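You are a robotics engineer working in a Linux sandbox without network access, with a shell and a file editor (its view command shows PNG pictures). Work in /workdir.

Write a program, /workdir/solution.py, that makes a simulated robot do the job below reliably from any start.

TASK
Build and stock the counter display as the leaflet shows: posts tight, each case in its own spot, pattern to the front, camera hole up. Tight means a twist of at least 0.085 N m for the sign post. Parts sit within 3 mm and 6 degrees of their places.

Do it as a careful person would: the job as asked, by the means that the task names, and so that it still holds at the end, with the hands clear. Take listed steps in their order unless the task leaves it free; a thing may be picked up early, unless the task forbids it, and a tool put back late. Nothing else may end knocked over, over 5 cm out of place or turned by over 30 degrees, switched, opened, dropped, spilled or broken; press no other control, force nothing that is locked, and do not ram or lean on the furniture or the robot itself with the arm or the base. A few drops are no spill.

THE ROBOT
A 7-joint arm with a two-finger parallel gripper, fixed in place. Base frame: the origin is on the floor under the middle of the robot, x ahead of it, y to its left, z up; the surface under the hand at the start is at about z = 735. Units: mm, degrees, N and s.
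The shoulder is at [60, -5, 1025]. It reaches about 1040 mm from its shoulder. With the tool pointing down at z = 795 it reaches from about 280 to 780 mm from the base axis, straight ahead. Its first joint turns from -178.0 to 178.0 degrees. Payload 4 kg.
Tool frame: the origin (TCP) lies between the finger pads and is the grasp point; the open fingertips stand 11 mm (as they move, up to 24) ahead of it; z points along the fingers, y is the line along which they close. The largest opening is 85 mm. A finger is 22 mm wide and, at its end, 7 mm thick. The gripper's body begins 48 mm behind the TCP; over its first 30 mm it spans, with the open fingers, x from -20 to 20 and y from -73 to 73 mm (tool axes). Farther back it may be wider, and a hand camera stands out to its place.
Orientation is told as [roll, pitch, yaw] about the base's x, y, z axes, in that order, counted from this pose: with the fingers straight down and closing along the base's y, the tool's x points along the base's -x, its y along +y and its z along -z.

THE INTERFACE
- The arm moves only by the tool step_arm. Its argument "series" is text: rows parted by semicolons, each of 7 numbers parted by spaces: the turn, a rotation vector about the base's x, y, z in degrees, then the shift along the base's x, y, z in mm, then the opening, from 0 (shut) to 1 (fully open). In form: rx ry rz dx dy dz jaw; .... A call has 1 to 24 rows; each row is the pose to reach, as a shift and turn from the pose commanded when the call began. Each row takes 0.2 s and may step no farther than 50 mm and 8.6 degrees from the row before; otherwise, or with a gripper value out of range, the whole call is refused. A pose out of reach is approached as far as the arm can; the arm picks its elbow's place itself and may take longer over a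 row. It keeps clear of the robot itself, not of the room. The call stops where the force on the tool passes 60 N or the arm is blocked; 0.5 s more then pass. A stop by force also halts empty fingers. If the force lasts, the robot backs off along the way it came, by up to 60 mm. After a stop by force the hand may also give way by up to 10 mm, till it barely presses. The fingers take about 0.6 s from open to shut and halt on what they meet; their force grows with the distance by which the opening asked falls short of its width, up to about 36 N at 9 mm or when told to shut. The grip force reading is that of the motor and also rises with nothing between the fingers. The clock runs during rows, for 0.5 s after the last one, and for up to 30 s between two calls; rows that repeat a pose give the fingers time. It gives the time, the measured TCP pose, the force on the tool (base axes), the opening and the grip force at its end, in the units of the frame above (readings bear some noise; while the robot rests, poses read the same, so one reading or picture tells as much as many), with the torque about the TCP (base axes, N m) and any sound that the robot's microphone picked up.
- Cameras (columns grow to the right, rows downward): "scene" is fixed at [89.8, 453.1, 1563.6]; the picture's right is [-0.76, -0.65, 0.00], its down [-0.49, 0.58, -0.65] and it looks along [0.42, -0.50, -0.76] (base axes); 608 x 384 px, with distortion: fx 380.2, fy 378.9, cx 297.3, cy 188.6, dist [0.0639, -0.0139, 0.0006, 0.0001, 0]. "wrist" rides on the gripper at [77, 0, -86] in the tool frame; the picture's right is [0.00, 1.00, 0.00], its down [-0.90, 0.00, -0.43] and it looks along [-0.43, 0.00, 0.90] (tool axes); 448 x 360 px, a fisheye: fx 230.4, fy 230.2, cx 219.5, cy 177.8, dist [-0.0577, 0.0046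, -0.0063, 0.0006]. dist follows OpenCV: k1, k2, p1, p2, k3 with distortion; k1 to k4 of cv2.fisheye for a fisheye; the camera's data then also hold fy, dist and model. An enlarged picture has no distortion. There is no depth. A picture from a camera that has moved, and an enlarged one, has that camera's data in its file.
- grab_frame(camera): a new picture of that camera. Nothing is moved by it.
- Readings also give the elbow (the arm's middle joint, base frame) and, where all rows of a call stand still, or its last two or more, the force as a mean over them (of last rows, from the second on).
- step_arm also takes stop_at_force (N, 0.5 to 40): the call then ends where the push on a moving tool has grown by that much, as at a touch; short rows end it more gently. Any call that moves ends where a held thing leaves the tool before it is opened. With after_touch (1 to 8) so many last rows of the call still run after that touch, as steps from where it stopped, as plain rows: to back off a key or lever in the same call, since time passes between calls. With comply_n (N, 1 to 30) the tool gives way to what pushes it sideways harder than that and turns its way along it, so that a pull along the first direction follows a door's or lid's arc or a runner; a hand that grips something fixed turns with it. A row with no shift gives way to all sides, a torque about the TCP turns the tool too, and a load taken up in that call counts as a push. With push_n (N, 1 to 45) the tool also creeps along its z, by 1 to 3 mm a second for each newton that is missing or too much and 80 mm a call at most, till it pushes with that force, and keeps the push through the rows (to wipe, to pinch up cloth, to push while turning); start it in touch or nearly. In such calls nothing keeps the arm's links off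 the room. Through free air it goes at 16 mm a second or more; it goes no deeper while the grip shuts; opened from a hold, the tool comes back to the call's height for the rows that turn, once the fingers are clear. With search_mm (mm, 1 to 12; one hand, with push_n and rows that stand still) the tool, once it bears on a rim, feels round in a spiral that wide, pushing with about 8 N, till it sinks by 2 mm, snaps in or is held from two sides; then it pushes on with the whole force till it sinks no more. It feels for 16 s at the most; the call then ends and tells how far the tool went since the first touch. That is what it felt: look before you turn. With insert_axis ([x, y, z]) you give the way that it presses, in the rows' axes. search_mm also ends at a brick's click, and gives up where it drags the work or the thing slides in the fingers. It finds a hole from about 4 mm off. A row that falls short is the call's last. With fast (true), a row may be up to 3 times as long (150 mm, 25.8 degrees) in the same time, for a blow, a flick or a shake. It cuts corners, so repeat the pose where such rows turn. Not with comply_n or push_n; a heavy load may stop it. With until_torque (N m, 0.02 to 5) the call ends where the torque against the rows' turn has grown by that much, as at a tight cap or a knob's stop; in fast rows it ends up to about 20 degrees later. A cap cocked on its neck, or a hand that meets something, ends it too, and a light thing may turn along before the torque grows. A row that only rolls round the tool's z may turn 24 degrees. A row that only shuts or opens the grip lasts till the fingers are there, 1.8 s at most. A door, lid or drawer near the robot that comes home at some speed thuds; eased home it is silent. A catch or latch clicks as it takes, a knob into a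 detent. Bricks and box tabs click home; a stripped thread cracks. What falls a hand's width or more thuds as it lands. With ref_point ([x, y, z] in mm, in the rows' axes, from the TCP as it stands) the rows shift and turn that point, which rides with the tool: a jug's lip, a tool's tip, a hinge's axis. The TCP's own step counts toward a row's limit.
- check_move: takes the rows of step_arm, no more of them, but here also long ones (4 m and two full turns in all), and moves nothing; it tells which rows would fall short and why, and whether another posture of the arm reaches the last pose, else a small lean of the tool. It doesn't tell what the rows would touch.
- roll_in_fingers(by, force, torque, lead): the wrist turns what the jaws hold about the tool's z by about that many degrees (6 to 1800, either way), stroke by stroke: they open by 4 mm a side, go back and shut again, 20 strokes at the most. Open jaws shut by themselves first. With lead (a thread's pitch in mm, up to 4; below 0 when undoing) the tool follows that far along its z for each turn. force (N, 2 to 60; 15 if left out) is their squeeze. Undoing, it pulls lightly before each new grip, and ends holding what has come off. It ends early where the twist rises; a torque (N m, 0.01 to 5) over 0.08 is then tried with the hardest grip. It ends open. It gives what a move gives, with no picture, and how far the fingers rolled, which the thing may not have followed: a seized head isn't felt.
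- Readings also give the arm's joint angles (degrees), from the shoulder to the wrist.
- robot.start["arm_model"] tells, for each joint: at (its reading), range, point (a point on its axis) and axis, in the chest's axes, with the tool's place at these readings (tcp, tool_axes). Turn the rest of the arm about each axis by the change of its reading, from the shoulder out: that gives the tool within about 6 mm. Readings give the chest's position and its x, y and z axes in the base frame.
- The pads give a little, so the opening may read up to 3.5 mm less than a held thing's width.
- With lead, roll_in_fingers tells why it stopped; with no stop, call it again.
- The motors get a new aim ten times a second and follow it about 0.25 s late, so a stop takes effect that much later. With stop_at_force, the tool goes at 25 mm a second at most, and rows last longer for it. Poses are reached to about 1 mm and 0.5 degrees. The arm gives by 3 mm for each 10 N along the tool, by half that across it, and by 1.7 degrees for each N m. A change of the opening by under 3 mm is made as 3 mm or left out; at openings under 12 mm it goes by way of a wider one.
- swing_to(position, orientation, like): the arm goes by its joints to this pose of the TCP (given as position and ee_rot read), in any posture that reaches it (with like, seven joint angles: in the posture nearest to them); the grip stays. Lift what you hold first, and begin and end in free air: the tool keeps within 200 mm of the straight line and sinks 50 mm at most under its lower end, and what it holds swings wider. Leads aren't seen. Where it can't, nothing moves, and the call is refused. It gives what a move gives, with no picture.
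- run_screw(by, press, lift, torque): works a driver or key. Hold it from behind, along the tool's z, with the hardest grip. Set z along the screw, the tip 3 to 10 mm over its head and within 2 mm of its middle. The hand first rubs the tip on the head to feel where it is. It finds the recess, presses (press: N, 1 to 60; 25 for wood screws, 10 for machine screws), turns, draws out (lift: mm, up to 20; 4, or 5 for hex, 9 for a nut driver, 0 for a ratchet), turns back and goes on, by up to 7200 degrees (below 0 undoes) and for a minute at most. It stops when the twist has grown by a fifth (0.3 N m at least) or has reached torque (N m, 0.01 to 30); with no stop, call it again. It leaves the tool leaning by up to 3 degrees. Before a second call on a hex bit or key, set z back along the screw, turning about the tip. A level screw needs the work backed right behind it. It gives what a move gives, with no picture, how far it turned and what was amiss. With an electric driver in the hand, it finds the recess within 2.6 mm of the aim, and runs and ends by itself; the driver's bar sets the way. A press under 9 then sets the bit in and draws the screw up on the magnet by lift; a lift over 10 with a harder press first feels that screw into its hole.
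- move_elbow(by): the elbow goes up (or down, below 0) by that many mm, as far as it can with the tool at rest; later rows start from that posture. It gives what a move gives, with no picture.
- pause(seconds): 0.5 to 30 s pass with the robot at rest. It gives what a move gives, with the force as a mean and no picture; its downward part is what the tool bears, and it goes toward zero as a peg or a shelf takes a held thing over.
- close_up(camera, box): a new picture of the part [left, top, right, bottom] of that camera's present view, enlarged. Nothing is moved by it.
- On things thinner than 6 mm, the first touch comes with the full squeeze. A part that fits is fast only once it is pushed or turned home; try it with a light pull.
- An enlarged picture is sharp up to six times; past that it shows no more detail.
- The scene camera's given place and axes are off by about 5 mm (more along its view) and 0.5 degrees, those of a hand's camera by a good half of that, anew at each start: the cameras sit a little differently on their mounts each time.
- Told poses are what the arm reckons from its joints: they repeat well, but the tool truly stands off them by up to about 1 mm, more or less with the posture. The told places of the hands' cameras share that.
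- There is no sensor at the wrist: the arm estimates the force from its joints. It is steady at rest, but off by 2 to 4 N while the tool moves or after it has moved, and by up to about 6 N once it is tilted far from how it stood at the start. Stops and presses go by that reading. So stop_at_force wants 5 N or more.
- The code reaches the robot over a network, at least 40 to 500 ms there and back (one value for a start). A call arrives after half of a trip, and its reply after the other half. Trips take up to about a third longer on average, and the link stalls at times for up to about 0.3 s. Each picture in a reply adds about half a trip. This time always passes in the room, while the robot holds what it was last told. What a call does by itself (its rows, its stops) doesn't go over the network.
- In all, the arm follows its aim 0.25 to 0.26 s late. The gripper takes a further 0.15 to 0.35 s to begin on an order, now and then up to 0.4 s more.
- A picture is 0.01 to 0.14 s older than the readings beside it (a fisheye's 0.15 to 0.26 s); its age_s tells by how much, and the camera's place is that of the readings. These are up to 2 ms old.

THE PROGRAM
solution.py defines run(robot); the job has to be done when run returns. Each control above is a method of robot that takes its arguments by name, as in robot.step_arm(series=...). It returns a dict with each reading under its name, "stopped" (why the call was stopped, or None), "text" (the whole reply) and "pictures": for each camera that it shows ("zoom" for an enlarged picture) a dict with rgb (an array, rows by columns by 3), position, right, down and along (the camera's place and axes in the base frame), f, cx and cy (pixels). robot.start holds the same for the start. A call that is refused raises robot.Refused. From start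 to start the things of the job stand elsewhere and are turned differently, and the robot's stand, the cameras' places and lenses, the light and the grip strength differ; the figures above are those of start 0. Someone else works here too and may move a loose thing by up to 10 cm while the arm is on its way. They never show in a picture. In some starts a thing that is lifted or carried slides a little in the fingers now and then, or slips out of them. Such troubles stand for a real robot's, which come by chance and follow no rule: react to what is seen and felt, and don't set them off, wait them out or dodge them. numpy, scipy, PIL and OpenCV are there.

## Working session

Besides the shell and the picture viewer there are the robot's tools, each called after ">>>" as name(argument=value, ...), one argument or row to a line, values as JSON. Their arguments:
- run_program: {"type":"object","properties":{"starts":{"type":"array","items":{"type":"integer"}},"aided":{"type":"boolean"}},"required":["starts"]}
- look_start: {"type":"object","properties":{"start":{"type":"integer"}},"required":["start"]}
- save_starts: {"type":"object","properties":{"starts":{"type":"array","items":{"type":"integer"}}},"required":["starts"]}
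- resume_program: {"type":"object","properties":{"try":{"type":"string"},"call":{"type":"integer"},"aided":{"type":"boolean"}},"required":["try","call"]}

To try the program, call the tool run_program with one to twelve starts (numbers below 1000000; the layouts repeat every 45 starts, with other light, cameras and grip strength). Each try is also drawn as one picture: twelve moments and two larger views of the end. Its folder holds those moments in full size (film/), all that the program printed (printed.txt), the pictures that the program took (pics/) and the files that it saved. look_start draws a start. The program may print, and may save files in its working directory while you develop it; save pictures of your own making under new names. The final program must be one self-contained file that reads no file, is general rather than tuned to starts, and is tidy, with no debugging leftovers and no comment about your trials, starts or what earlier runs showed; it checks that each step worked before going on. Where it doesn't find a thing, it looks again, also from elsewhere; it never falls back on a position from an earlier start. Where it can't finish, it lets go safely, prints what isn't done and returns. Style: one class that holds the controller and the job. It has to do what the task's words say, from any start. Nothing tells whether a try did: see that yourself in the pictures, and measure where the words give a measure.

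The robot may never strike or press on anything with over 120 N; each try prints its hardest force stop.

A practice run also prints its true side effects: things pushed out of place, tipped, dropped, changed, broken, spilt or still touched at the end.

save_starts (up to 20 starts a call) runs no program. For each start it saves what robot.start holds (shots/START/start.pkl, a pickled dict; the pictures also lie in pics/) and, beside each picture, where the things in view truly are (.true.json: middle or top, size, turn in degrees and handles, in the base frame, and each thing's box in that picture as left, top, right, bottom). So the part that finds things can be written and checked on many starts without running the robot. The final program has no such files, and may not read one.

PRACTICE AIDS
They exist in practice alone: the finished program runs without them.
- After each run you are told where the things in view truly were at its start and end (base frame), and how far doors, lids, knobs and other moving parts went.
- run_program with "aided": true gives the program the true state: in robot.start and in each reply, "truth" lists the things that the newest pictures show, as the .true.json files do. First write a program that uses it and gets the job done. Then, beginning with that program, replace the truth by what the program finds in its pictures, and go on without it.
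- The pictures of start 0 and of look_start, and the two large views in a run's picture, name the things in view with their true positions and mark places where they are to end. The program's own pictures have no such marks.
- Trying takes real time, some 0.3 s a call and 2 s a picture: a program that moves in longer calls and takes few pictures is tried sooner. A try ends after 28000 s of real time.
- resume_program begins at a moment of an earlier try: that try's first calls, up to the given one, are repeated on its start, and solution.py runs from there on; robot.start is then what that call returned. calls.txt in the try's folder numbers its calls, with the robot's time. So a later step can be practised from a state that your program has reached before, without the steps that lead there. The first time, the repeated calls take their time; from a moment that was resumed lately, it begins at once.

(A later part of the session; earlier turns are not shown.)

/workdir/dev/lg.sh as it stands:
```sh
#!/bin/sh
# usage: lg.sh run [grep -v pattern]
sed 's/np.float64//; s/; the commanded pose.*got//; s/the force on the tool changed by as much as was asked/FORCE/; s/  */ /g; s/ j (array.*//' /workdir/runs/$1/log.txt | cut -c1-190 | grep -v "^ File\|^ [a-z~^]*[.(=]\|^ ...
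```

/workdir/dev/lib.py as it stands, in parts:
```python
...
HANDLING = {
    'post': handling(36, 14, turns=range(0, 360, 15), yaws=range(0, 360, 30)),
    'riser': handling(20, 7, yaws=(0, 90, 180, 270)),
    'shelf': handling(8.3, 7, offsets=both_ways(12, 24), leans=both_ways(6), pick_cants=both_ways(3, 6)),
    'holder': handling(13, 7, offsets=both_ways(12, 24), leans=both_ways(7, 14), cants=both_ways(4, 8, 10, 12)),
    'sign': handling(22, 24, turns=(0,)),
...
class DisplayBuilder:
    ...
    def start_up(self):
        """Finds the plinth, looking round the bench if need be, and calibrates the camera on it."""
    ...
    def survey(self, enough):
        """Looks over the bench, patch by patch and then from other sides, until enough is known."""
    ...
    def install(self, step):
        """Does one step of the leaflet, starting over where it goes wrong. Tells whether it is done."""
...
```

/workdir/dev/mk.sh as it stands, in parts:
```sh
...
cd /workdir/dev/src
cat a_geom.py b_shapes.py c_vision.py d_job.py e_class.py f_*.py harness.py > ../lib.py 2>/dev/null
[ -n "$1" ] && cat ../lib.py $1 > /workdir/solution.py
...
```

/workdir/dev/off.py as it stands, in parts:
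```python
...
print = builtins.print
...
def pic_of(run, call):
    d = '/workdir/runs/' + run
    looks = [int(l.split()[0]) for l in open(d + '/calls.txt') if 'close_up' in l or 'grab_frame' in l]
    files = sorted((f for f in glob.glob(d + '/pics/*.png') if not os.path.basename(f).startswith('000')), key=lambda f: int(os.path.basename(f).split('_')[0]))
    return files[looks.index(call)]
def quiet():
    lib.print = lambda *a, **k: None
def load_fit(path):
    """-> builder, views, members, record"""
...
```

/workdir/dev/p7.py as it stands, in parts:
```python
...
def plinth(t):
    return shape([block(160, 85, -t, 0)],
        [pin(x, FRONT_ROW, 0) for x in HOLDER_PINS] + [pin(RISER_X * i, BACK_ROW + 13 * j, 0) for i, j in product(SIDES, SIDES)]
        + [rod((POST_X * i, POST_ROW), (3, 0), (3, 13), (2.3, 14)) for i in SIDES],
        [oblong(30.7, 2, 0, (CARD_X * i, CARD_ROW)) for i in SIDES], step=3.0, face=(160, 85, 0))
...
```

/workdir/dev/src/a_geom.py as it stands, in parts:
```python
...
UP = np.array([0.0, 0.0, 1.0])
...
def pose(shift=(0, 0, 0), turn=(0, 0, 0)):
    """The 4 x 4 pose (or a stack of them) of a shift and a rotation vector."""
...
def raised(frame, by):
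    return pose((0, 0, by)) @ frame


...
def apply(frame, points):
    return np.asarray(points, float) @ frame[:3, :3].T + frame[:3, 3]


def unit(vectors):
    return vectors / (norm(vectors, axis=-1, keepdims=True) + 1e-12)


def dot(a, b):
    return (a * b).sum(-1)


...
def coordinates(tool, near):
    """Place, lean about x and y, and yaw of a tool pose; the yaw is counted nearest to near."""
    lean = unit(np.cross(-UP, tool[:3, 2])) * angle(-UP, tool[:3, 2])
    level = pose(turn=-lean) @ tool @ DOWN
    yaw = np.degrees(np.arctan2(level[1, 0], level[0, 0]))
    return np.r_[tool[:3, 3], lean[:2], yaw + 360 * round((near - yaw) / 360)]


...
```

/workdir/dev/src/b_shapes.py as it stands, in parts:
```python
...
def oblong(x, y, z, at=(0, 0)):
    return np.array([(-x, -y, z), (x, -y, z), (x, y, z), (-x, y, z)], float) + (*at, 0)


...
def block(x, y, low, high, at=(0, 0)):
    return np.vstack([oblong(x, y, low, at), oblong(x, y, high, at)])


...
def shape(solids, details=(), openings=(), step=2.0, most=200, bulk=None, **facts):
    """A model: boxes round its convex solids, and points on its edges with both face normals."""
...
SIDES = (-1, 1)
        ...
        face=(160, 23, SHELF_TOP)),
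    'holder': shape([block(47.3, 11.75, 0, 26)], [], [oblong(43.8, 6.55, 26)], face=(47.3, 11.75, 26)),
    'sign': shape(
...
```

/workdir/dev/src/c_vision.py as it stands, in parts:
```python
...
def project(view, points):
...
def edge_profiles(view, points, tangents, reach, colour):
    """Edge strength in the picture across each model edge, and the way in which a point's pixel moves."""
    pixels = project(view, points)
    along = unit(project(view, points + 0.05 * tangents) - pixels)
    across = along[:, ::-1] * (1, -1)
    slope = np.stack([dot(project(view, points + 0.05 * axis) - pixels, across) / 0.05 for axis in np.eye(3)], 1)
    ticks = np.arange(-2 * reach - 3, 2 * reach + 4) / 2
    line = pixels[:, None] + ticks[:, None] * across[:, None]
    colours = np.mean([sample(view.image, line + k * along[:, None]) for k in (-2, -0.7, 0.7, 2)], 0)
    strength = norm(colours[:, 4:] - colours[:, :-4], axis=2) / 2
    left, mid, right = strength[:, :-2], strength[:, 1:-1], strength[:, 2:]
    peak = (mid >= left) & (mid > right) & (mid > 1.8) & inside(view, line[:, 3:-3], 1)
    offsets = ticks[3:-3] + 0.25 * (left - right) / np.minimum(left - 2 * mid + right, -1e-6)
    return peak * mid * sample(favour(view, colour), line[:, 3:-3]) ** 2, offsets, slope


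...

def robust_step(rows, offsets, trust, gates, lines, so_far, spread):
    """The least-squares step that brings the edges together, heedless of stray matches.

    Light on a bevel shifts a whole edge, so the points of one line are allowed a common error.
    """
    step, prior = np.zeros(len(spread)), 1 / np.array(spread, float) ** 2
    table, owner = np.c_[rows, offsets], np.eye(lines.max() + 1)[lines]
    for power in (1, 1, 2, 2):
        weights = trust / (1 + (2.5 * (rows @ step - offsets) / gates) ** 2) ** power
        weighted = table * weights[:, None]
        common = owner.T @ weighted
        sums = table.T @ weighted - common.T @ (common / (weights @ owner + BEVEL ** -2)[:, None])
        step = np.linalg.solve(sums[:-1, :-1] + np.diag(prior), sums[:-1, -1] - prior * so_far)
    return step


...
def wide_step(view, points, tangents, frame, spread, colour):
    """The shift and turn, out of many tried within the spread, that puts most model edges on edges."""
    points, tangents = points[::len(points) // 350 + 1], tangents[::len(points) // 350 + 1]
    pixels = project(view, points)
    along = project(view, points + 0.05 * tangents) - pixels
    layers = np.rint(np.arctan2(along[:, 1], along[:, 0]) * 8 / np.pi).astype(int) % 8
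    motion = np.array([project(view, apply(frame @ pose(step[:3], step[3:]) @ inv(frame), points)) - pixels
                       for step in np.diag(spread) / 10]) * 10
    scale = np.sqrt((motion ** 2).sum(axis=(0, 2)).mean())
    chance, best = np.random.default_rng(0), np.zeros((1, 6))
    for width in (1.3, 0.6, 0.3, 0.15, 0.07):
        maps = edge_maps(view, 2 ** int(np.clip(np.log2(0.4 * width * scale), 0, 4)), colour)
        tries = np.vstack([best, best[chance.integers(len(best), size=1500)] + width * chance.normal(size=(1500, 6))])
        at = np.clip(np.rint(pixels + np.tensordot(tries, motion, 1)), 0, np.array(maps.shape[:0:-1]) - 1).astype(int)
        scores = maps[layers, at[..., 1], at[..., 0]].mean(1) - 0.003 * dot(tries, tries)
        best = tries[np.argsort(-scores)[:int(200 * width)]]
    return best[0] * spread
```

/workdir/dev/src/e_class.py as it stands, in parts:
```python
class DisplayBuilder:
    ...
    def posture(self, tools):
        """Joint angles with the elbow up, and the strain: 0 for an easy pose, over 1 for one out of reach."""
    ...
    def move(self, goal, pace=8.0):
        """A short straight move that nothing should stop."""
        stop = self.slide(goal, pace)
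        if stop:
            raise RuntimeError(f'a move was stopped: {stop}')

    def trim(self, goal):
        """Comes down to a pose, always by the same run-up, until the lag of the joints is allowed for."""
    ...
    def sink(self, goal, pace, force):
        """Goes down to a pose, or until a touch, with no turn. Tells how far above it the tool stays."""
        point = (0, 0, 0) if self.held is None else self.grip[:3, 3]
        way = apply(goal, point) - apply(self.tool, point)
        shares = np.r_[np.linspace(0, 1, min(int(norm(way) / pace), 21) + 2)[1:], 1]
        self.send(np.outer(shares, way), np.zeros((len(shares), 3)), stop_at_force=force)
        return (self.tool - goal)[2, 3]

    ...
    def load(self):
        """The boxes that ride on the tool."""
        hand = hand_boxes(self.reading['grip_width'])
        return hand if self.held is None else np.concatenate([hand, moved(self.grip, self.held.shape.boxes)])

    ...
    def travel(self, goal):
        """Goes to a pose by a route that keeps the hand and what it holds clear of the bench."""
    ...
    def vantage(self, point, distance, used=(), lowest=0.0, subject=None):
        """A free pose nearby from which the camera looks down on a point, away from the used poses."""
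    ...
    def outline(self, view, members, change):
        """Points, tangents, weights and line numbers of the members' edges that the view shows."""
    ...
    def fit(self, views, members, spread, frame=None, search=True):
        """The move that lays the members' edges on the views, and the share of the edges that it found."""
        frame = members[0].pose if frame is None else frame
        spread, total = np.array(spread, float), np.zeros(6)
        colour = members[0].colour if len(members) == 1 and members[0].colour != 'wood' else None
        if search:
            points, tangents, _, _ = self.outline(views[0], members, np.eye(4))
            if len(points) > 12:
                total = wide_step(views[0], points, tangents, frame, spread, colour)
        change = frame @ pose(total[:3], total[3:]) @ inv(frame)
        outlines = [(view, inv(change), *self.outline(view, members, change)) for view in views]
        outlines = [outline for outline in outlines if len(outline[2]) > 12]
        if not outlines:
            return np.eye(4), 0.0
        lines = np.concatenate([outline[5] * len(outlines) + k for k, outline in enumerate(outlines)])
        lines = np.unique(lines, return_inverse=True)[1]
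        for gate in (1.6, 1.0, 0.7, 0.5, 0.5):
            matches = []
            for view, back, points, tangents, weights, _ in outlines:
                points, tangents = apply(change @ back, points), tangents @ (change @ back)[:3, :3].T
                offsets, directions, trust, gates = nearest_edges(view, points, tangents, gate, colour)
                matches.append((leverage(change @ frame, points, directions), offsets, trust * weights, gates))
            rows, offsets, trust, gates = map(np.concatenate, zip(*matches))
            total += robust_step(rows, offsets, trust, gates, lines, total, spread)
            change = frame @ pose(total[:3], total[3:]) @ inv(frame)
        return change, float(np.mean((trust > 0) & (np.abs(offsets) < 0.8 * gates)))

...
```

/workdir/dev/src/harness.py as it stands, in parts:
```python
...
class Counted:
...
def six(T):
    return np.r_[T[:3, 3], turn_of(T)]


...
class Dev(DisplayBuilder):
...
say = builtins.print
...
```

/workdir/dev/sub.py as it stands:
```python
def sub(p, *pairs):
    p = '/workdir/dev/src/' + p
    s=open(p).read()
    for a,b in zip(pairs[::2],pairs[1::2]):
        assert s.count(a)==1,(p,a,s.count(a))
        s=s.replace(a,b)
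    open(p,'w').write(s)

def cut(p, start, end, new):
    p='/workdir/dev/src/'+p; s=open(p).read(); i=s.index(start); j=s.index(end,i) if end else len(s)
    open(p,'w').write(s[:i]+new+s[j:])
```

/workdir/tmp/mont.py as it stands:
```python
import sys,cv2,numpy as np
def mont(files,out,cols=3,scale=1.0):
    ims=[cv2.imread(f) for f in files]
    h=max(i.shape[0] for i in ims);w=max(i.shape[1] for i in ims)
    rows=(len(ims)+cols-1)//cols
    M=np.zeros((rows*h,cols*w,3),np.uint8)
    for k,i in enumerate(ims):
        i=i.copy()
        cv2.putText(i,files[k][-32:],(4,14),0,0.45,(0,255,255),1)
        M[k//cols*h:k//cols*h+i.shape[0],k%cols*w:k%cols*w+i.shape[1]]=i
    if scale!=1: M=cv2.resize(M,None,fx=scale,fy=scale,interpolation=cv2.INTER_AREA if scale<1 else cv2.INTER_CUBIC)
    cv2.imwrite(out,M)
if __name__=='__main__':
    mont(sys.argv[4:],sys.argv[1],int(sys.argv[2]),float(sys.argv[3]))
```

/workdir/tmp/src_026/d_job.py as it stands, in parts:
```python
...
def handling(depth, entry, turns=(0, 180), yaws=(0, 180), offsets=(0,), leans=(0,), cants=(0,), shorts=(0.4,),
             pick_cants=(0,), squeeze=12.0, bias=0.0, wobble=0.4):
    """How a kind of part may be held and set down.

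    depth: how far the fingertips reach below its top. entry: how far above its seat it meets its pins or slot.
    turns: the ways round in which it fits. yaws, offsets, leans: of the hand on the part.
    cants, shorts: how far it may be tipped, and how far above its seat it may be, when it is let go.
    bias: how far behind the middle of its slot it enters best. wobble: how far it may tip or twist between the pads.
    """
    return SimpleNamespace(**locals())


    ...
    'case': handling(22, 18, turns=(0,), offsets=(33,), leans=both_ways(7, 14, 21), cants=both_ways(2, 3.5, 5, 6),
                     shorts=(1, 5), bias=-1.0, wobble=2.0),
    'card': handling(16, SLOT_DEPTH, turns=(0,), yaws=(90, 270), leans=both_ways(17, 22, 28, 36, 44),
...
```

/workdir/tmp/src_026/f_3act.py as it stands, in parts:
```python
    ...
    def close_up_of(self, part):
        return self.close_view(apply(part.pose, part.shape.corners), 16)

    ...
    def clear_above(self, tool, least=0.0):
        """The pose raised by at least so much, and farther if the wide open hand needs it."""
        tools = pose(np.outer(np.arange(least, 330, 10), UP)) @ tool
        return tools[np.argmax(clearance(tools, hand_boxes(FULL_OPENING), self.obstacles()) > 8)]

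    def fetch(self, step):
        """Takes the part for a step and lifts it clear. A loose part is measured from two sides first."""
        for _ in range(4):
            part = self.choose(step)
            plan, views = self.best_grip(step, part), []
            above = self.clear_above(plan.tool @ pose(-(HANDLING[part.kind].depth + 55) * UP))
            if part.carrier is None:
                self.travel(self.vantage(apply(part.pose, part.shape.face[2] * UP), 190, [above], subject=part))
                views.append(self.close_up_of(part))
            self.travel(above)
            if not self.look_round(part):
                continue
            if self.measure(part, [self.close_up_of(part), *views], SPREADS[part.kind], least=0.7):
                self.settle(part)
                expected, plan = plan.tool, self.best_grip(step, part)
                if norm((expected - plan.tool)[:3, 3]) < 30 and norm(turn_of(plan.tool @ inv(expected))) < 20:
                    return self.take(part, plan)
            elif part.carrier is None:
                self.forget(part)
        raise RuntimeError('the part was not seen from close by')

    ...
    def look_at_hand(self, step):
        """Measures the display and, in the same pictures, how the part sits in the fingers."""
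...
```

```bash
cd /workdir/dev; cat > /tmp/e2.py <<'E'
import sys; sys.path.insert(0,'/workdir/dev')
from sub import *
sub('f_3act.py',
"""                self.travel(self.vantage(apply(part.pose, part.shape.face[2] * UP), 190, [above], subject=part))
""",
"""                sides = np.array([self.clear_above(pose(above[:3, 1] * 60 * side) @ above) for side in SIDES])
                self.travel(sides[np.argmin(sides[:, 2, 3] + 100 * self.posture(sides)[1])])
""")
sub('b_shapes.py', "block(47.3, 11.75, 0, 26)], [], [oblong(43.8, 6.55, 26)], face=(47.3, 11.75, 26)", "block(47.3, 11.9, 0, 26)], [], [oblong(43.8, 6.65, 26)], face=(47.3, 12, 26)")
sub('d_job.py', "bias=-1.0, wobble", "bias=0.0, wobble")
E
python /tmp/e2.py; cat > src/main_win.py <<'E'
def run(robot):
    b = Dev(Counted(robot)); b.draw = False
    b.start_up(); b.survey(b.complete); b.draw = True
    h, c = b.steps[9], b.steps[16]
    if not b.install(h): return
    b.fetch(c)
    for alpha, cant in ((4, 0), (0, 0), (4, 5), (0, 5)):
        out = []
        for y in (0, 0.4, -0.4, 0.8, -0.8, 1.2, -1.2, 1.6, -1.6, 2.2, -2.2):
            side = np.sign(inv(b.grip)[0, 3])
            centre = pose((30.7 * side, 0, 12))
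            lean = centre @ pose(turn=(0, alpha * side, 0)) @ inv(centre)
            enter = pose((0, 0, 18 + 0.1 * cant)) @ pose(turn=(cant, 0, 0)) @ lean
            for k in range(2):
                b.travel(raised(b.seat(c) @ enter @ inv(b.grip), 5))
                try: b.look_at_hand(c)
                except RuntimeError as e: say('trouble', e, out); return
                if out: break
            seat, hold = b.seat(c) @ pose((0, y, 0)), inv(b.grip)
            b.trim(raised(seat @ enter @ hold, 2.5))
            at = six(inv(b.seat(c)) @ b.tool @ b.grip @ inv(enter))
            left = b.sink(raised(seat @ enter @ hold, -8), 1.0, 5)
            if abs(y) in (0.8, 1.6): b.close_up_of(h.part)
            b.move(raised(seat @ enter @ hold, 4), 2.0)
            g = coordinates(inv(b.grip), 0)
            out.append('%.1f:%.1f(r%.1f y%.1f h%.1f)' % (y, 8 - left, g[3], (g[5] + 90) % 180 - 90, six(inv(b.plinth.pose @ h.seat) @ h.part.pose)[1]))
        say('alpha', alpha, 'cant', cant, 'side', side, *out)
E
./mk.sh main_win.py
```

```text
(no output)
```

>>> run_program(
  starts=[3,2],
)

```text
start 3: the program ran to its end; ended at 457 s after 291 calls; force stops 0; side effects: show blue is still touched; picture: runs/027_start3/film.png
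truly, at the start (base frame, mm): display plinth middle [483.0, -170.0, 756.0], turned -90.0 degrees; white riser middle [320.0, -399.0, 774.0], turned -5.0 degrees; white riser middle [362.0, -522.0, 774.0], turned 4.0 degrees; display shelf middle [315.0, -177.0, 749.0], turned -89.0 degrees; header sign middle [491.0, -525.0, 782.0], turned 0.0 degrees; yellow price card middle [417.0, -410.0, 770.0], turned -90.0 degrees; red offer card middle [467.0, -410.0, 770.0], turned -90.0 degrees; purple case holder middle [314.0, 71.0, 754.0], turned -90.0 degrees; teal wave phone case middle [463.0, 205.0, 822.0], turned -90.0 degrees; purple case holder middle [364.0, 70.0, 754.0], turned -90.0 degrees; orange dotted phone case middle [313.0, 206.0, 822.0], turned -90.0 degrees; purple case holder middle [414.0, 70.0, 754.0], turned -90.0 degrees; yellow star phone case middle [513.0, 204.0, 822.0], turned -90.0 degrees; purple case holder middle [464.0, 70.0, 754.0], turned -90.0 degrees; white heart phone case middle [363.0, 205.0, 822.0], turned -90.0 degrees; purple case holder middle [687.0, -45.0, 748.0], turned -151.0 degrees
truly, at the end (base frame, mm): display plinth middle [483.0, -170.0, 756.0], turned -90.0 degrees; white riser middle [320.0, -399.0, 774.0], turned -5.0 degrees; white riser middle [362.0, -522.0, 774.0], turned 4.0 degrees; display shelf middle [315.0, -177.0, 749.0], turned -89.0 degrees; header sign middle [491.0, -525.0, 782.0], turned 0.0 degrees; yellow price card middle [417.0, -410.0, 770.0], turned -90.0 degrees; red offer card middle [467.0, -410.0, 770.0], turned -90.0 degrees; purple case holder middle [314.0, 71.0, 754.0], turned -90.0 degrees; teal wave phone case middle [463.0, 205.0, 822.0], turned -90.0 degrees; purple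 case holder middle [364.0, 70.0, 754.0], turned -90.0 degrees; orange dotted phone case middle [313.0, 206.0, 822.0], turned -90.0 degrees; purple case holder middle [414.0, 70.0, 754.0], turned -90.0 degrees; yellow star phone case middle [513.0, 204.0, 822.0], turned -90.0 degrees; purple case holder middle [464.0, 70.0, 754.0], turned -90.0 degrees; white heart phone case middle [363.0, 205.0, 822.0], turned -90.0 degrees; purple case holder middle [453.0, -170.0, 772.0], turned 90.0 degrees
alpha 4 cant 0 side 1.0 0.0:8.2(r-0.2 y0.6 h0.1) 0.4:7.4(r-0.3 y0.7 h0.1) -0.4:2.8(r-0.7 y1.1 h0.3) 0.8:2.6(r-1.0 y1.2 h0.4) -0.8:2.7(r-0.9 y1.3 h0.5) 1.2:2.3(r-0.9 y1.3 h0.5) -1.2:0.0(r-1.3 y1.5 h0.5) 1.6:1.6(r-0.9 y1.4 h0.5) -1.6:0.3(r-1.1 y1.4 h0.6) 2.2:0.3(r-1.3 y1.7 h0.6) -2.2:0.3(r-1.7 y1.8 h0.6)
alpha 0 cant 0 side 1.0 0.0:-1.2(r-1.6 y1.8 h0.4) 0.4:7.6(r-2.0 y1.9 h0.3) -0.4:-1.5(r-1.9 y1.8 h0.2) 0.8:-3.9(r-2.6 y1.8 h0.1) -0.8:-3.3(r-2.5 y1.8 h0.1) 1.2:-5.3(r-2.3 y1.7 h-0.1) -1.2:-3.5(r-2.3 y1.8 h-0.2) 1.6:-0.6(r-2.9 y1.5 h-0.2) -1.6:-3.8(r-3.2 y1.5 h-0.2) 2.2:-0.9(r-3.5 y1.4 h-0.2) -2.2:-2.7(r-4.1 y1.5 h-0.2)
trouble the part was not seen in the hand []

start 2: the program ran to its end; ended at 807 s after 468 calls; force stops 0; side effects: show blue is still touched; picture: runs/027_start2/film.png
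truly, at the start (base frame, mm): display plinth middle [438.0, 375.0, 756.0], turned -45.0 degrees; white riser middle [457.0, 125.0, 774.0], turned -25.0 degrees; white riser middle [547.0, 16.0, 774.0], turned -38.0 degrees; display shelf middle [329.0, 265.0, 749.0], turned -45.0 degrees; header sign middle [697.0, 131.0, 782.0], turned 45.0 degrees; yellow price card middle [562.0, 159.0, 770.0], turned -45.0 degrees; red offer card middle [598.0, 194.0, 770.0], turned -45.0 degrees; purple case holder middle [148.0, 424.0, 754.0], turned -45.0 degrees; teal wave phone case middle [158.0, 624.0, 822.0], turned -45.0 degrees; purple case holder middle [184.0, 460.0, 754.0], turned -45.0 degrees; orange dotted phone case middle [51.0, 518.0, 822.0], turned -45.0 degrees; purple case holder middle [219.0, 495.0, 754.0], turned -45.0 degrees; yellow star phone case middle [193.0, 660.0, 822.0], turned -45.0 degrees; purple case holder middle [255.0, 530.0, 754.0], turned -45.0 degrees; white heart phone case middle [87.0, 553.0, 822.0], turned -45.0 degrees; purple case holder middle [349.0, 652.0, 753.0], turned -99.0 degrees
truly, at the end (base frame, mm): display plinth middle [438.0, 375.0, 756.0], turned -45.0 degrees; white riser middle [457.0, 125.0, 774.0], turned -25.0 degrees; white riser middle [547.0, 16.0, 774.0], turned -38.0 degrees; display shelf middle [329.0, 265.0, 749.0], turned -45.0 degrees; header sign middle [697.0, 131.0, 782.0], turned 45.0 degrees; yellow price card middle [562.0, 159.0, 770.0], turned -45.0 degrees; red offer card middle [598.0, 194.0, 770.0], turned -45.0 degrees; purple case holder middle [148.0, 424.0, 754.0], turned -45.0 degrees; teal wave phone case middle [158.0, 624.0, 822.0], turned -45.0 degrees; purple case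 holder middle [184.0, 460.0, 754.0], turned -45.0 degrees; orange dotted phone case middle [51.0, 518.0, 822.0], turned -45.0 degrees; purple case holder middle [219.0, 495.0, 754.0], turned -45.0 degrees; yellow star phone case middle [193.0, 660.0, 822.0], turned -45.0 degrees; purple case holder middle [255.0, 530.0, 754.0], turned -45.0 degrees; white heart phone case middle [87.0, 553.0, 822.0], turned -45.0 degrees; purple case holder middle [417.0, 354.0, 772.0], turned 134.0 degrees
alpha 4 cant 0 side 1.0 0.0:8.2(r-0.2 y0.3 h0.3) 0.4:7.2(r-0.3 y0.6 h0.3) -0.4:8.1(r-0.9 y0.9 h0.4) 0.8:-0.6(r-1.1 y1.5 h0.3) -0.8:8.1(r-1.4 y1.5 h0.2) 1.2:8.3(r-1.5 y1.6 h0.2) -1.2:-0.6(r-2.0 y1.9 h0.0) 1.6:-1.4(r-0.9 y1.3 h-0.1) -1.6:7.4(r-1.0 y1.3 h-0.0) 2.2:-1.5(r-1.6 y1.4 h-0.1) -2.2:-1.1(r-2.0 y1.7 h-0.2)
alpha 0 cant 0 side 1.0 0.0:8.0(r-1.8 y1.5 h-0.2) 0.4:8.6(r-1.9 y1.4 h-0.3) -0.4:-1.6(r-2.2 y1.7 h-0.2) 0.8:-0.9(r-1.1 y1.4 h-0.2) -0.8:3.7(r-1.5 y1.6 h-0.1) 1.2:7.6(r-1.9 y1.7 h-0.2) -1.2:-1.1(r-2.3 y1.8 h-0.1) 1.6:7.7(r-1.8 y1.7 h-0.0) -1.6:-0.9(r-1.1 y1.4 h0.1) 2.2:-0.9(r-1.1 y1.4 h0.2) -2.2:-1.4(r-1.2 y1.3 h0.3)
alpha 4 cant 5 side 1.0 0.0:7.2(r-1.1 y1.2 h0.2) 0.4:-0.2(r-1.1 y1.3 h0.2) -0.4:8.0(r-1.1 y1.2 h0.1) 0.8:-0.3(r-0.9 y1.2 h0.0) -0.8:7.4(r-1.0 y1.3 h-0.1) 1.2:-0.0(r-1.0 y1.2 h-0.4) -1.2:7.8(r-1.1 y1.2 h-0.3) 1.6:-0.5(r-1.1 y1.3 h-0.2) -1.6:7.5(r-1.1 y1.3 h-0.1) 2.2:-0.4(r-1.1 y1.3 h-0.1) -2.2:8.6(r-1.1 y1.3 h0.0)
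alpha 0 cant 5 side 1.0 0.0:8.8(r-1.2 y1.2 h0.0) 0.4:-0.1(r-1.1 y1.2 h0.1) -0.4:7.8(r-1.2 y1.3 h0.1) 0.8:-0.3(r-1.1 y1.2 h0.1) -0.8:7.8(r-1.1 y1.2 h0.0) 1.2:-0.6(r-1.1 y1.1 h0.1) -1.2:7.3(r-1.0 y1.1 h0.1) 1.6:-0.4(r-1.1 y1.2 h0.1) -1.6:8.2(r-1.0 y1.2 h-0.0) 2.2:0.1(r-1.7 y1.6 h-0.0) -2.2:-0.8(r-1.8 y1.5 h0.0)
```

```bash
cd /workdir; grep -n close_up runs/027_start3/calls.txt | awk -F: '{print $2}' | awk '{printf "%s ",$1}'; echo; dev/lg.sh 027_start3 | sed -n '/take case/,$p' | grep -v "plinth+\|stopped\|NOTE" | cut -c1-130 | head -36; cat > dev/t5.py <<'E'
from off import *
run = sys.argv[1]
fs = [pic_of(run, int(c)) for c in sys.argv[2:]]
print(' '.join(fs))
E
```

```text
7 10 13 15 17 21 24 27 29 31 34 46 58 61 74 77 88 97 108 116 119 127 130 137 146 152 155 161 164 171 178 181 191 198 206 211 214 223 226 234 245 254 257 262 265 276 285 290 
 take case blue hold [ 33. -0. 151.5 0. -0. 180. ] cost 2.0 tool [559.61 171.37 900.77 -0.2 -1.79 89.62]
 sank, left -0.6 F [0.0, 0.4, 0.4]
 taken width 11.7 force [0.0, 0.8, 0.1] [29.9, 34.5, 18.0, 81.6, -10.5, 64.1, -101.1]
 [75] fit#108 case 0.89 d=[-0.2 0.16 1.59 -0.15 -0.01 0.18] -> [ 452.33 -167.17 789.96 2.96 3.2 -90.33]
 [75] fit#110 holder 0.91 d=[ 0.07 0.4 0. -0. 0. -0.15] -> [ 453.55 -169.24 758.21 -0. 0.01 -90.1 ]
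 [78] fit#111 case 0.95 d=[-0. 0.14 0.22 0.33 0. 0.39] -> [ 453.84 -168.86 790.53 3.2 2.96 -90.23]
 [78] fit#113 holder 0.85 d=[-0.06 0.1 0. -0. -0. -0.01] -> [ 453.68 -169.29 758.42 -0. 0. -90.12]
 sank, left -0.2 F [2.3, 0.7, -0.8]
 [89] fit#114 case 0.92 d=[-0.22 0.15 0.43 0.08 -0. 0.16] -> [ 454.57 -168.4 791.02 3.26 2.91 -90.4 ]
 [89] fit#116 holder 0.95 d=[ 0.09 0.03 0. -0. 0. 0.05] -> [ 453.43 -169.21 758.11 0. 0. -90.08]
 sank, left 0.6 F [1.1, 0.6, 0.5]
 [98] fit#117 case 0.82 d=[-0.14 0.05 -0.33 0.12 -0. 0.18] -> [ 453.02 -167.84 792.38 3.33 3.46 -90.15]
 [98] fit#118 case 0.89 d=[-0.35 0.07 1.14 0.47 -1.91 0.33] -> [ 453.9 -162.98 792.49 5.08 4.71 -90.28]
 [98] fit#120 holder 0.89 d=[ 0.01 0.21 0. -0. -0. -0.13] -> [ 453.62 -169.43 758.33 0. 0. -90.19]
 sank, left 5.2 F [3.6, 1.7, 0.5]
 [109] fit#121 case 0.89 d=[-0.06 0.2 -0.2 0.34 0. 0.11] -> [ 453.61 -168.6 791.82 3.47 3.17 -89.94]
 [109] fit#123 holder 0.90 d=[ 0.04 0.09 0. -0. -0. -0.17] -> [ 453.74 -169.25 758.27 0. 0. -90.36]
 sank, left 5.4 F [0.9, 0.4, -1.2]
 [120] fit#124 case 0.85 d=[-0.14 0.11 0.43 -0.16 -0. 0.18] -> [ 452.86 -168.35 790.87 2.81 3.35 -90.62]
 [120] fit#126 holder 0.93 d=[ 0.02 0.14 0. -0. -0. -0.09] -> [ 453.95 -169.28 758.18 -0. 0. -90.45]
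 sank, left 5.3 F [-0.4, -1.6, 2.6]
 [131] fit#127 case 0.94 d=[-0.18 -0.05 -0.54 0.06 -0.01 -0.05] -> [ 454.43 -168.14 792.37 3.24 3.25 -90.07]
 [131] fit#129 holder 0.90 d=[ 0.02 0.02 0. -0. -0. 0. ] -> [ 453.89 -169.24 758.29 0. 0. -90.45]
 sank, left 5.7 F [0.7, -1.1, 1.6]
 [138] fit#130 case 0.95 d=[ 0.19 -0.01 0.24 0.33 0. 0.21] -> [ 454.42 -168.93 790.79 2.96 3.06 -90.79]
 [138] fit#132 holder 0.91 d=[-0.02 -0.04 0. -0. -0. -0.02] -> [ 453.92 -169.33 758.26 0. -0. -90.49]
 sank, left 8.0 F [0.5, 0.4, 0.8]
 [147] fit#133 case 0.79 d=[0.2 0.13 0.26 0.14 0. 0.01] -> [ 454.15 -169.14 790.72 3.06 2.95 -90.3 ]
 [147] fit#134 case 0.83 d=[-0.31 0.02 0.68 -0.34 0.11 -0.1 ] -> [ 452.98 -168.88 790.24 2.59 3.24 -90.19]
 [147] fit#135 case 0.78 d=[ 5.65 0.09 7.55 0.15 -8.13 -0.26] -> [ 453.67 -155.2 790.87 9.3 9.49 -89.9 ]
 [147] fit#137 holder 0.87 d=[ 0.02 0.03 0. -0. -0. -0.06] -> [ 453.97 -169.69 758.21 0. 0. -90.53]
 sank, left 6.4 F [0.4, -1.6, 1.2]
 [156] fit#138 case 0.94 d=[-0.06 -0.06 -0.03 0.13 -0. 0.03] -> [ 454.15 -169.08 790.81 3.26 3.08 -90.21]
 [156] fit#140 holder 0.88 d=[-0.02 0.04 0. -0. -0. -0.02] -> [ 453.92 -169.23 758.14 0. 0. -90.56]
 sank, left 7.7 F [2.0, -0.5, 0.9]
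 [165] fit#141 case 0.88 d=[ 0.02 0.17 -0.23 0.24 -0. 0.25] -> [ 454.15 -168.88 791.06 3.37 2.81 -90.47]
```

```bash
cd /workdir/dev; python ../tmp/mont.py ../tmp/a.png 3 1.35 $(python t5.py 027_start3 77 116 127 152 254 290)
```

```text
(no output)
```

View /workdir/tmp/a.png

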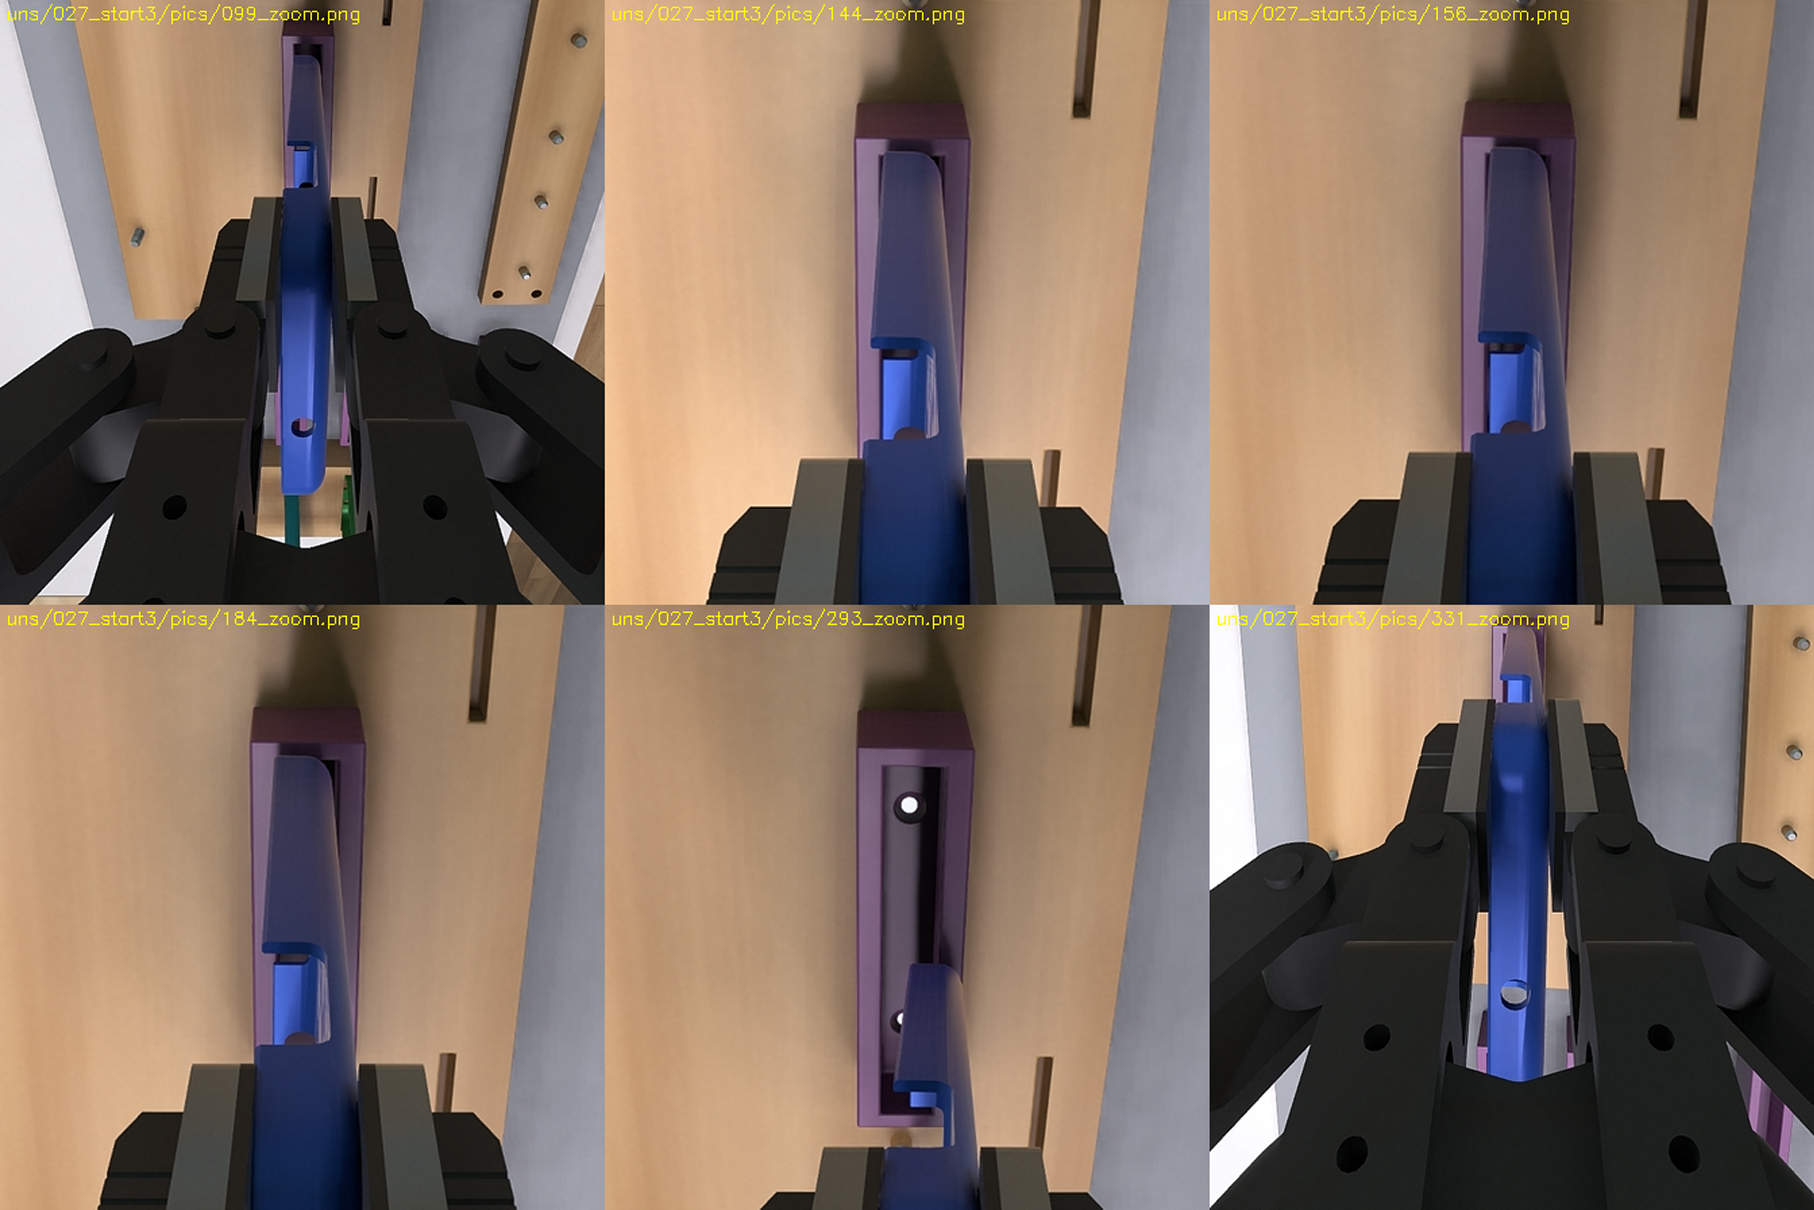

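```bash
cd /workdir/dev; cat > /tmp/e3.py <<'E'
import sys; sys.path.insert(0,'/workdir/dev')
from sub import *
sub('c_vision.py',
"def robust_step(", '''def importance(rows, weights):
    """What each point counts for: half by its length of edge, half by how few others tell what it tells."""
    rarity = weights * dot(rows @ inv(rows.T @ (rows * weights[:, None]) + 0.01 * np.eye(6)), rows)
    return (weights / weights.sum() + rarity / rarity.sum()) / 2


def robust_step(''',
"    along = project(view, points + 0.05 * tangents) - pixels\n    layers", "    along = unit(project(view, points + 0.05 * tangents) - pixels)\n    layers",
"    scale = np.sqrt((motion ** 2).sum(axis=(0, 2)).mean())\n", "    scale = np.sqrt((motion ** 2).sum(axis=(0, 2)).mean())\n    counts = importance(dot(motion, along[:, ::-1] * (1, -1)).T, np.full(len(points), 0.01 / len(points)))\n",
"maps[layers, at[..., 1], at[..., 0]].mean(1) -", "maps[layers, at[..., 1], at[..., 0]] @ counts -")
sub('e_class.py',
"        return change, float(np.mean((trust > 0) & (np.abs(offsets) < 0.8 * gates)))",
"        counts = importance(rows, np.concatenate([outline[4] for outline in outlines]))\n        self.plain = float(np.mean((trust > 0) & (np.abs(offsets) < 0.8 * gates)))\n        return change, float(counts @ ((trust > 0) & (np.abs(offsets) < 0.8 * gates)))")
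E
python /tmp/e3.py; ./mk.sh
cat > t6.py <<'E'
from off import *
from multiprocessing import Pool
quiet()
kind = sys.argv[1]
files = sorted(glob.glob('/workdir/runs/02[567]_*/fits/*_%s.pkl' % kind))
rows = []
for f in files:
    d = pickle.load(open(f, 'rb'))
    if d['held']: rows.append((f.split('/')[3], int(os.path.basename(f).split('_')[0]), int(os.path.basename(f).split('_')[1]), f))
rows.sort(); last = None; todo = []
for run, call, n, f in rows:
    if last is None or last[0] != run or call - last[1] > 17: todo.append((run, call, f))
    last = (run, call)
def one(a):
    run, call, f = a
    b, views, members, d = load_fit(f); part = members[0]; F = d['frame']; P0 = part.pose.copy()
    w = HANDLING[kind].wobble; out = []
    def foot(P): return apply(inv(P0) @ P, (0, 0, 0))
    for slide in ((0, 0, 0), (3, 5, 0), (0, 3, 4), (0, 0, -2)):
        part.pose = F @ pose((slide[0], 0, -slide[1]), (0, slide[2], 0)) @ inv(F) @ P0
        o = []
        for x, z, p in ((1, 2.5, 0.1), (2, 5, 3)):
            ch, sh = b.fit(views, members, (x, .3, z, w, p, w), frame=F)
            ft = foot(ch @ part.pose)
            o.append('%.2f(%4.1f,%4.1f)' % (sh, ft[0], ft[2]))
        out.append(' '.join(o))
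    return '%s %d ' % (run[1:3] + '_' + run[9:], call) + ' | '.join(out)
with Pool(os.cpu_count()) as p: print('\n'.join(p.map(one, todo)))
E
nproc; OMP_NUM_THREADS=1 python t6.py case
```

```text
2
25_1 621 0.91( 0.2,-0.1) 0.90( 0.2, 0.1) | 0.68(-3.0, 3.7) 0.84(-0.1, 2.4) | 0.78(-10.0,-0.2) 0.93( 0.2, 0.3) | 0.88( 4.8, 0.8) 0.90( 0.3,-0.1)
25_1 648 0.95( 0.0, 0.8) 0.95(-0.1, 1.1) | 0.80(-2.8, 3.6) 0.94(-0.5, 3.4) | 0.76(-9.5,-0.5) 0.95(-0.2, 1.2) | 0.82( 4.3, 2.0) 0.95(-0.0, 1.3)
25_1 687 0.86(-0.9,-0.5) 0.84(-1.3,-0.6) | 0.82( 3.1, 2.4) 0.84(-0.9, 2.2) | 0.75( 9.7, 0.7) 0.84(-1.1,-0.4) | 0.77(-4.5,-0.3) 0.83(-1.3,-0.5)
25_1 722 0.76(-0.5, 0.6) 0.77(-0.8, 0.6) | 0.61( 3.1, 3.9) 0.80(-0.3, 3.5) | 0.68( 9.4, 0.9) 0.78(-0.6, 0.5) | 0.71(-4.7, 1.2) 0.77(-0.9, 1.1)
25_1 799 0.90( 0.0,-0.2) 0.85( 0.1,-0.3) | 0.71( 3.2, 1.7) 0.74( 0.6, 0.9) | 0.59(10.6, 1.3) 0.86( 0.4,-0.4) | 0.63(-4.7,-0.1) 0.88( 0.0,-0.1)
25_3 553 0.84(-0.2,-0.1) 0.84(-0.3,-0.2) | 0.65(-3.2, 3.0) 0.78(-0.7, 2.8) | 0.70(-10.1,-0.1) 0.84(-0.3,-0.2) | 0.78( 4.9, 0.6) 0.85(-0.2,-0.1)
25_3 581 0.94(-0.1, 1.2) 0.95(-0.6, 1.2) | 0.82(-3.1, 4.0) 0.86(-1.0, 3.8) | 0.72(-9.6, 0.1) 0.96(-0.9, 2.0) | 0.77( 4.8, 2.2) 0.96(-0.6, 2.0)
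25_4 410 0.94(-0.1,-0.0) 0.93(-0.2,-0.2) | 0.56(-3.1, 3.7) 0.91(-0.6, 2.2) | 0.68(-9.9,-0.7) 0.93(-0.2,-0.4) | 0.82( 4.7, 1.0) 0.93(-0.1,-0.2)
25_4 453 0.90(-0.0,-0.5) 0.91( 2.5, 0.2) | 0.72(-3.0, 2.4) 0.89( 2.0, 2.8) | 0.70(-10.2,-0.9) 0.88( 2.3, 0.3) | 0.86( 4.5, 0.6) 0.88( 2.6, 0.4)
25_4 488 0.84(-0.3, 0.4) 0.90(-1.1, 0.7) | 0.77( 3.1, 3.2) 0.90(-0.8, 2.8) | 0.83( 9.3, 1.3) 0.91(-0.9, 0.8) | 0.72(-4.3, 1.1) 0.91(-1.1, 0.9)
25_4 517 0.78(-0.0, 0.1) 0.88(-1.0, 0.3) | 0.64( 3.2, 3.0) 0.90(-0.6, 2.7) | 0.72( 9.8, 0.6) 0.85(-0.8, 0.2) | 0.83(-4.5, 0.6) 0.88(-1.4, 0.5)
26_2 552 0.87( 0.3,-0.5) 0.85( 0.4,-1.0) | 0.56(-3.1, 2.4) 0.81(-0.0, 1.6) | 0.62(-9.9,-0.6) 0.85( 0.4,-1.1) | 0.66( 4.9, 0.5) 0.85( 0.4,-0.9)
26_2 633 0.86(-0.3, 1.1) 0.95(-1.2, 1.2) | 0.79(-2.7, 3.6) 0.91(-1.7, 3.6) | 0.70(-9.6,-0.3) 0.95(-1.5, 1.2) | 0.79( 4.6, 2.0) 0.93(-1.1, 1.5)
26_2 735 0.79(-0.6,-1.3) 0.81(-0.7,-1.3) | 0.72( 3.1, 1.3) 0.81(-0.5, 0.6) | 0.62( 9.8,-0.0) 0.79(-0.7,-1.4) | 0.67(-4.3,-0.7) 0.82(-0.8,-1.2)
26_2 773 0.92(-0.5, 1.7) 0.93(-0.6, 1.7) | 0.78(-3.1, 4.5) 0.94(-1.0, 4.2) | 0.68(-9.6, 0.2) 0.92(-0.6, 1.7) | 0.73( 4.4, 2.4) 0.92(-0.6, 2.0)
26_2 812 0.86( 0.0,-1.8) 0.96(-2.2,-2.5) | 0.78( 3.4, 0.4) 0.88( 3.5,-0.5) | 0.83( 9.9,-0.8) 0.85( 1.6,-1.7) | 0.57(-4.8,-1.7) 0.96(-2.4,-2.4)
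26_2 957 0.83(-0.1,-0.1) 0.81( 2.5,-0.7) | 0.73(-3.5, 1.5) 0.75(-3.4, 1.2) | 0.57(-10.6,-0.5) 0.78(-1.8, 0.4) | 0.84( 5.3,-1.1) 0.78( 4.7,-1.1)
26_2 1015 0.88( 0.1, 1.3) 0.90( 0.1, 1.6) | 0.81( 3.5, 3.4) 0.90( 0.4, 2.5) | 0.72(10.7, 2.2) 0.89( 0.3, 1.1) | 0.72(-5.0, 0.9) 0.88( 0.0, 1.6)
26_3 431 0.87(-0.9,-0.4) 0.89(-1.3,-0.3) | 0.70(-2.7, 2.8) 0.86(-1.4, 0.4) | 0.74(-9.2, 1.7) 0.92(-1.2,-0.7) | 0.77( 4.7, 0.2) 0.89(-1.2,-0.6)
26_3 619 0.88(-0.5, 0.7) 0.94(-1.5, 0.9) | 0.80(-2.9, 3.1) 0.92(-1.8, 2.6) | 0.88(-9.3, 2.7) 0.93(-1.6, 1.0) | 0.62( 4.5, 1.6) 0.93(-1.4, 1.0)
26_3 757 0.90(-0.5,-0.8) 0.92(-0.7,-1.2) | 0.76( 3.1, 2.0) 0.84(-0.5, 1.1) | 0.70( 9.4, 0.4) 0.92(-0.6,-1.2) | 0.79(-4.5,-0.6) 0.90(-0.8,-0.9)
26_3 784 0.90( 0.1, 3.3) 0.91(-0.1, 3.6) | 0.87(-2.3, 5.4) 0.92(-0.4, 5.3) | 0.77(-9.3, 2.5) 0.89(-0.1, 3.5) | 0.71( 4.7, 4.1) 0.91(-0.1, 3.7)
26_3 829 0.81(-0.2,-0.8) 0.83(-0.7,-0.9) | 0.70( 3.4, 1.5) 0.72(-0.4, 0.6) | 0.73( 9.8, 0.1) 0.80(-0.4,-1.0) | 0.80(-4.6,-0.8) 0.83(-0.8,-0.7)
26_3 938 0.90( 0.1,-0.4) 0.90( 0.1,-0.4) | 0.76( 3.2, 2.0) 0.86( 0.3, 1.4) | 0.73( 9.8,-0.6) 0.89( 0.2,-0.6) | 0.86(-4.7,-0.7) 0.81(-4.9,-1.1)
27_2 77 0.71(-0.2,-1.2) 0.82(-1.8,-1.7) | 0.67( 3.6, 1.1) 0.74(-1.0,-0.2) | 0.56(10.2, 0.1) 0.80(-1.1,-1.6) | 0.66(-4.8,-1.0) 0.84(-1.9,-1.5)
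27_3 75 0.80(-0.0,-1.5) 0.79(-5.1,-1.8) | 0.73( 3.3, 1.3) 0.74(-0.6, 1.2) | 0.65( 9.9,-0.2) 0.81(-0.0,-1.6) | 0.74(-4.6,-1.1) 0.74(-7.2,-1.6)
```

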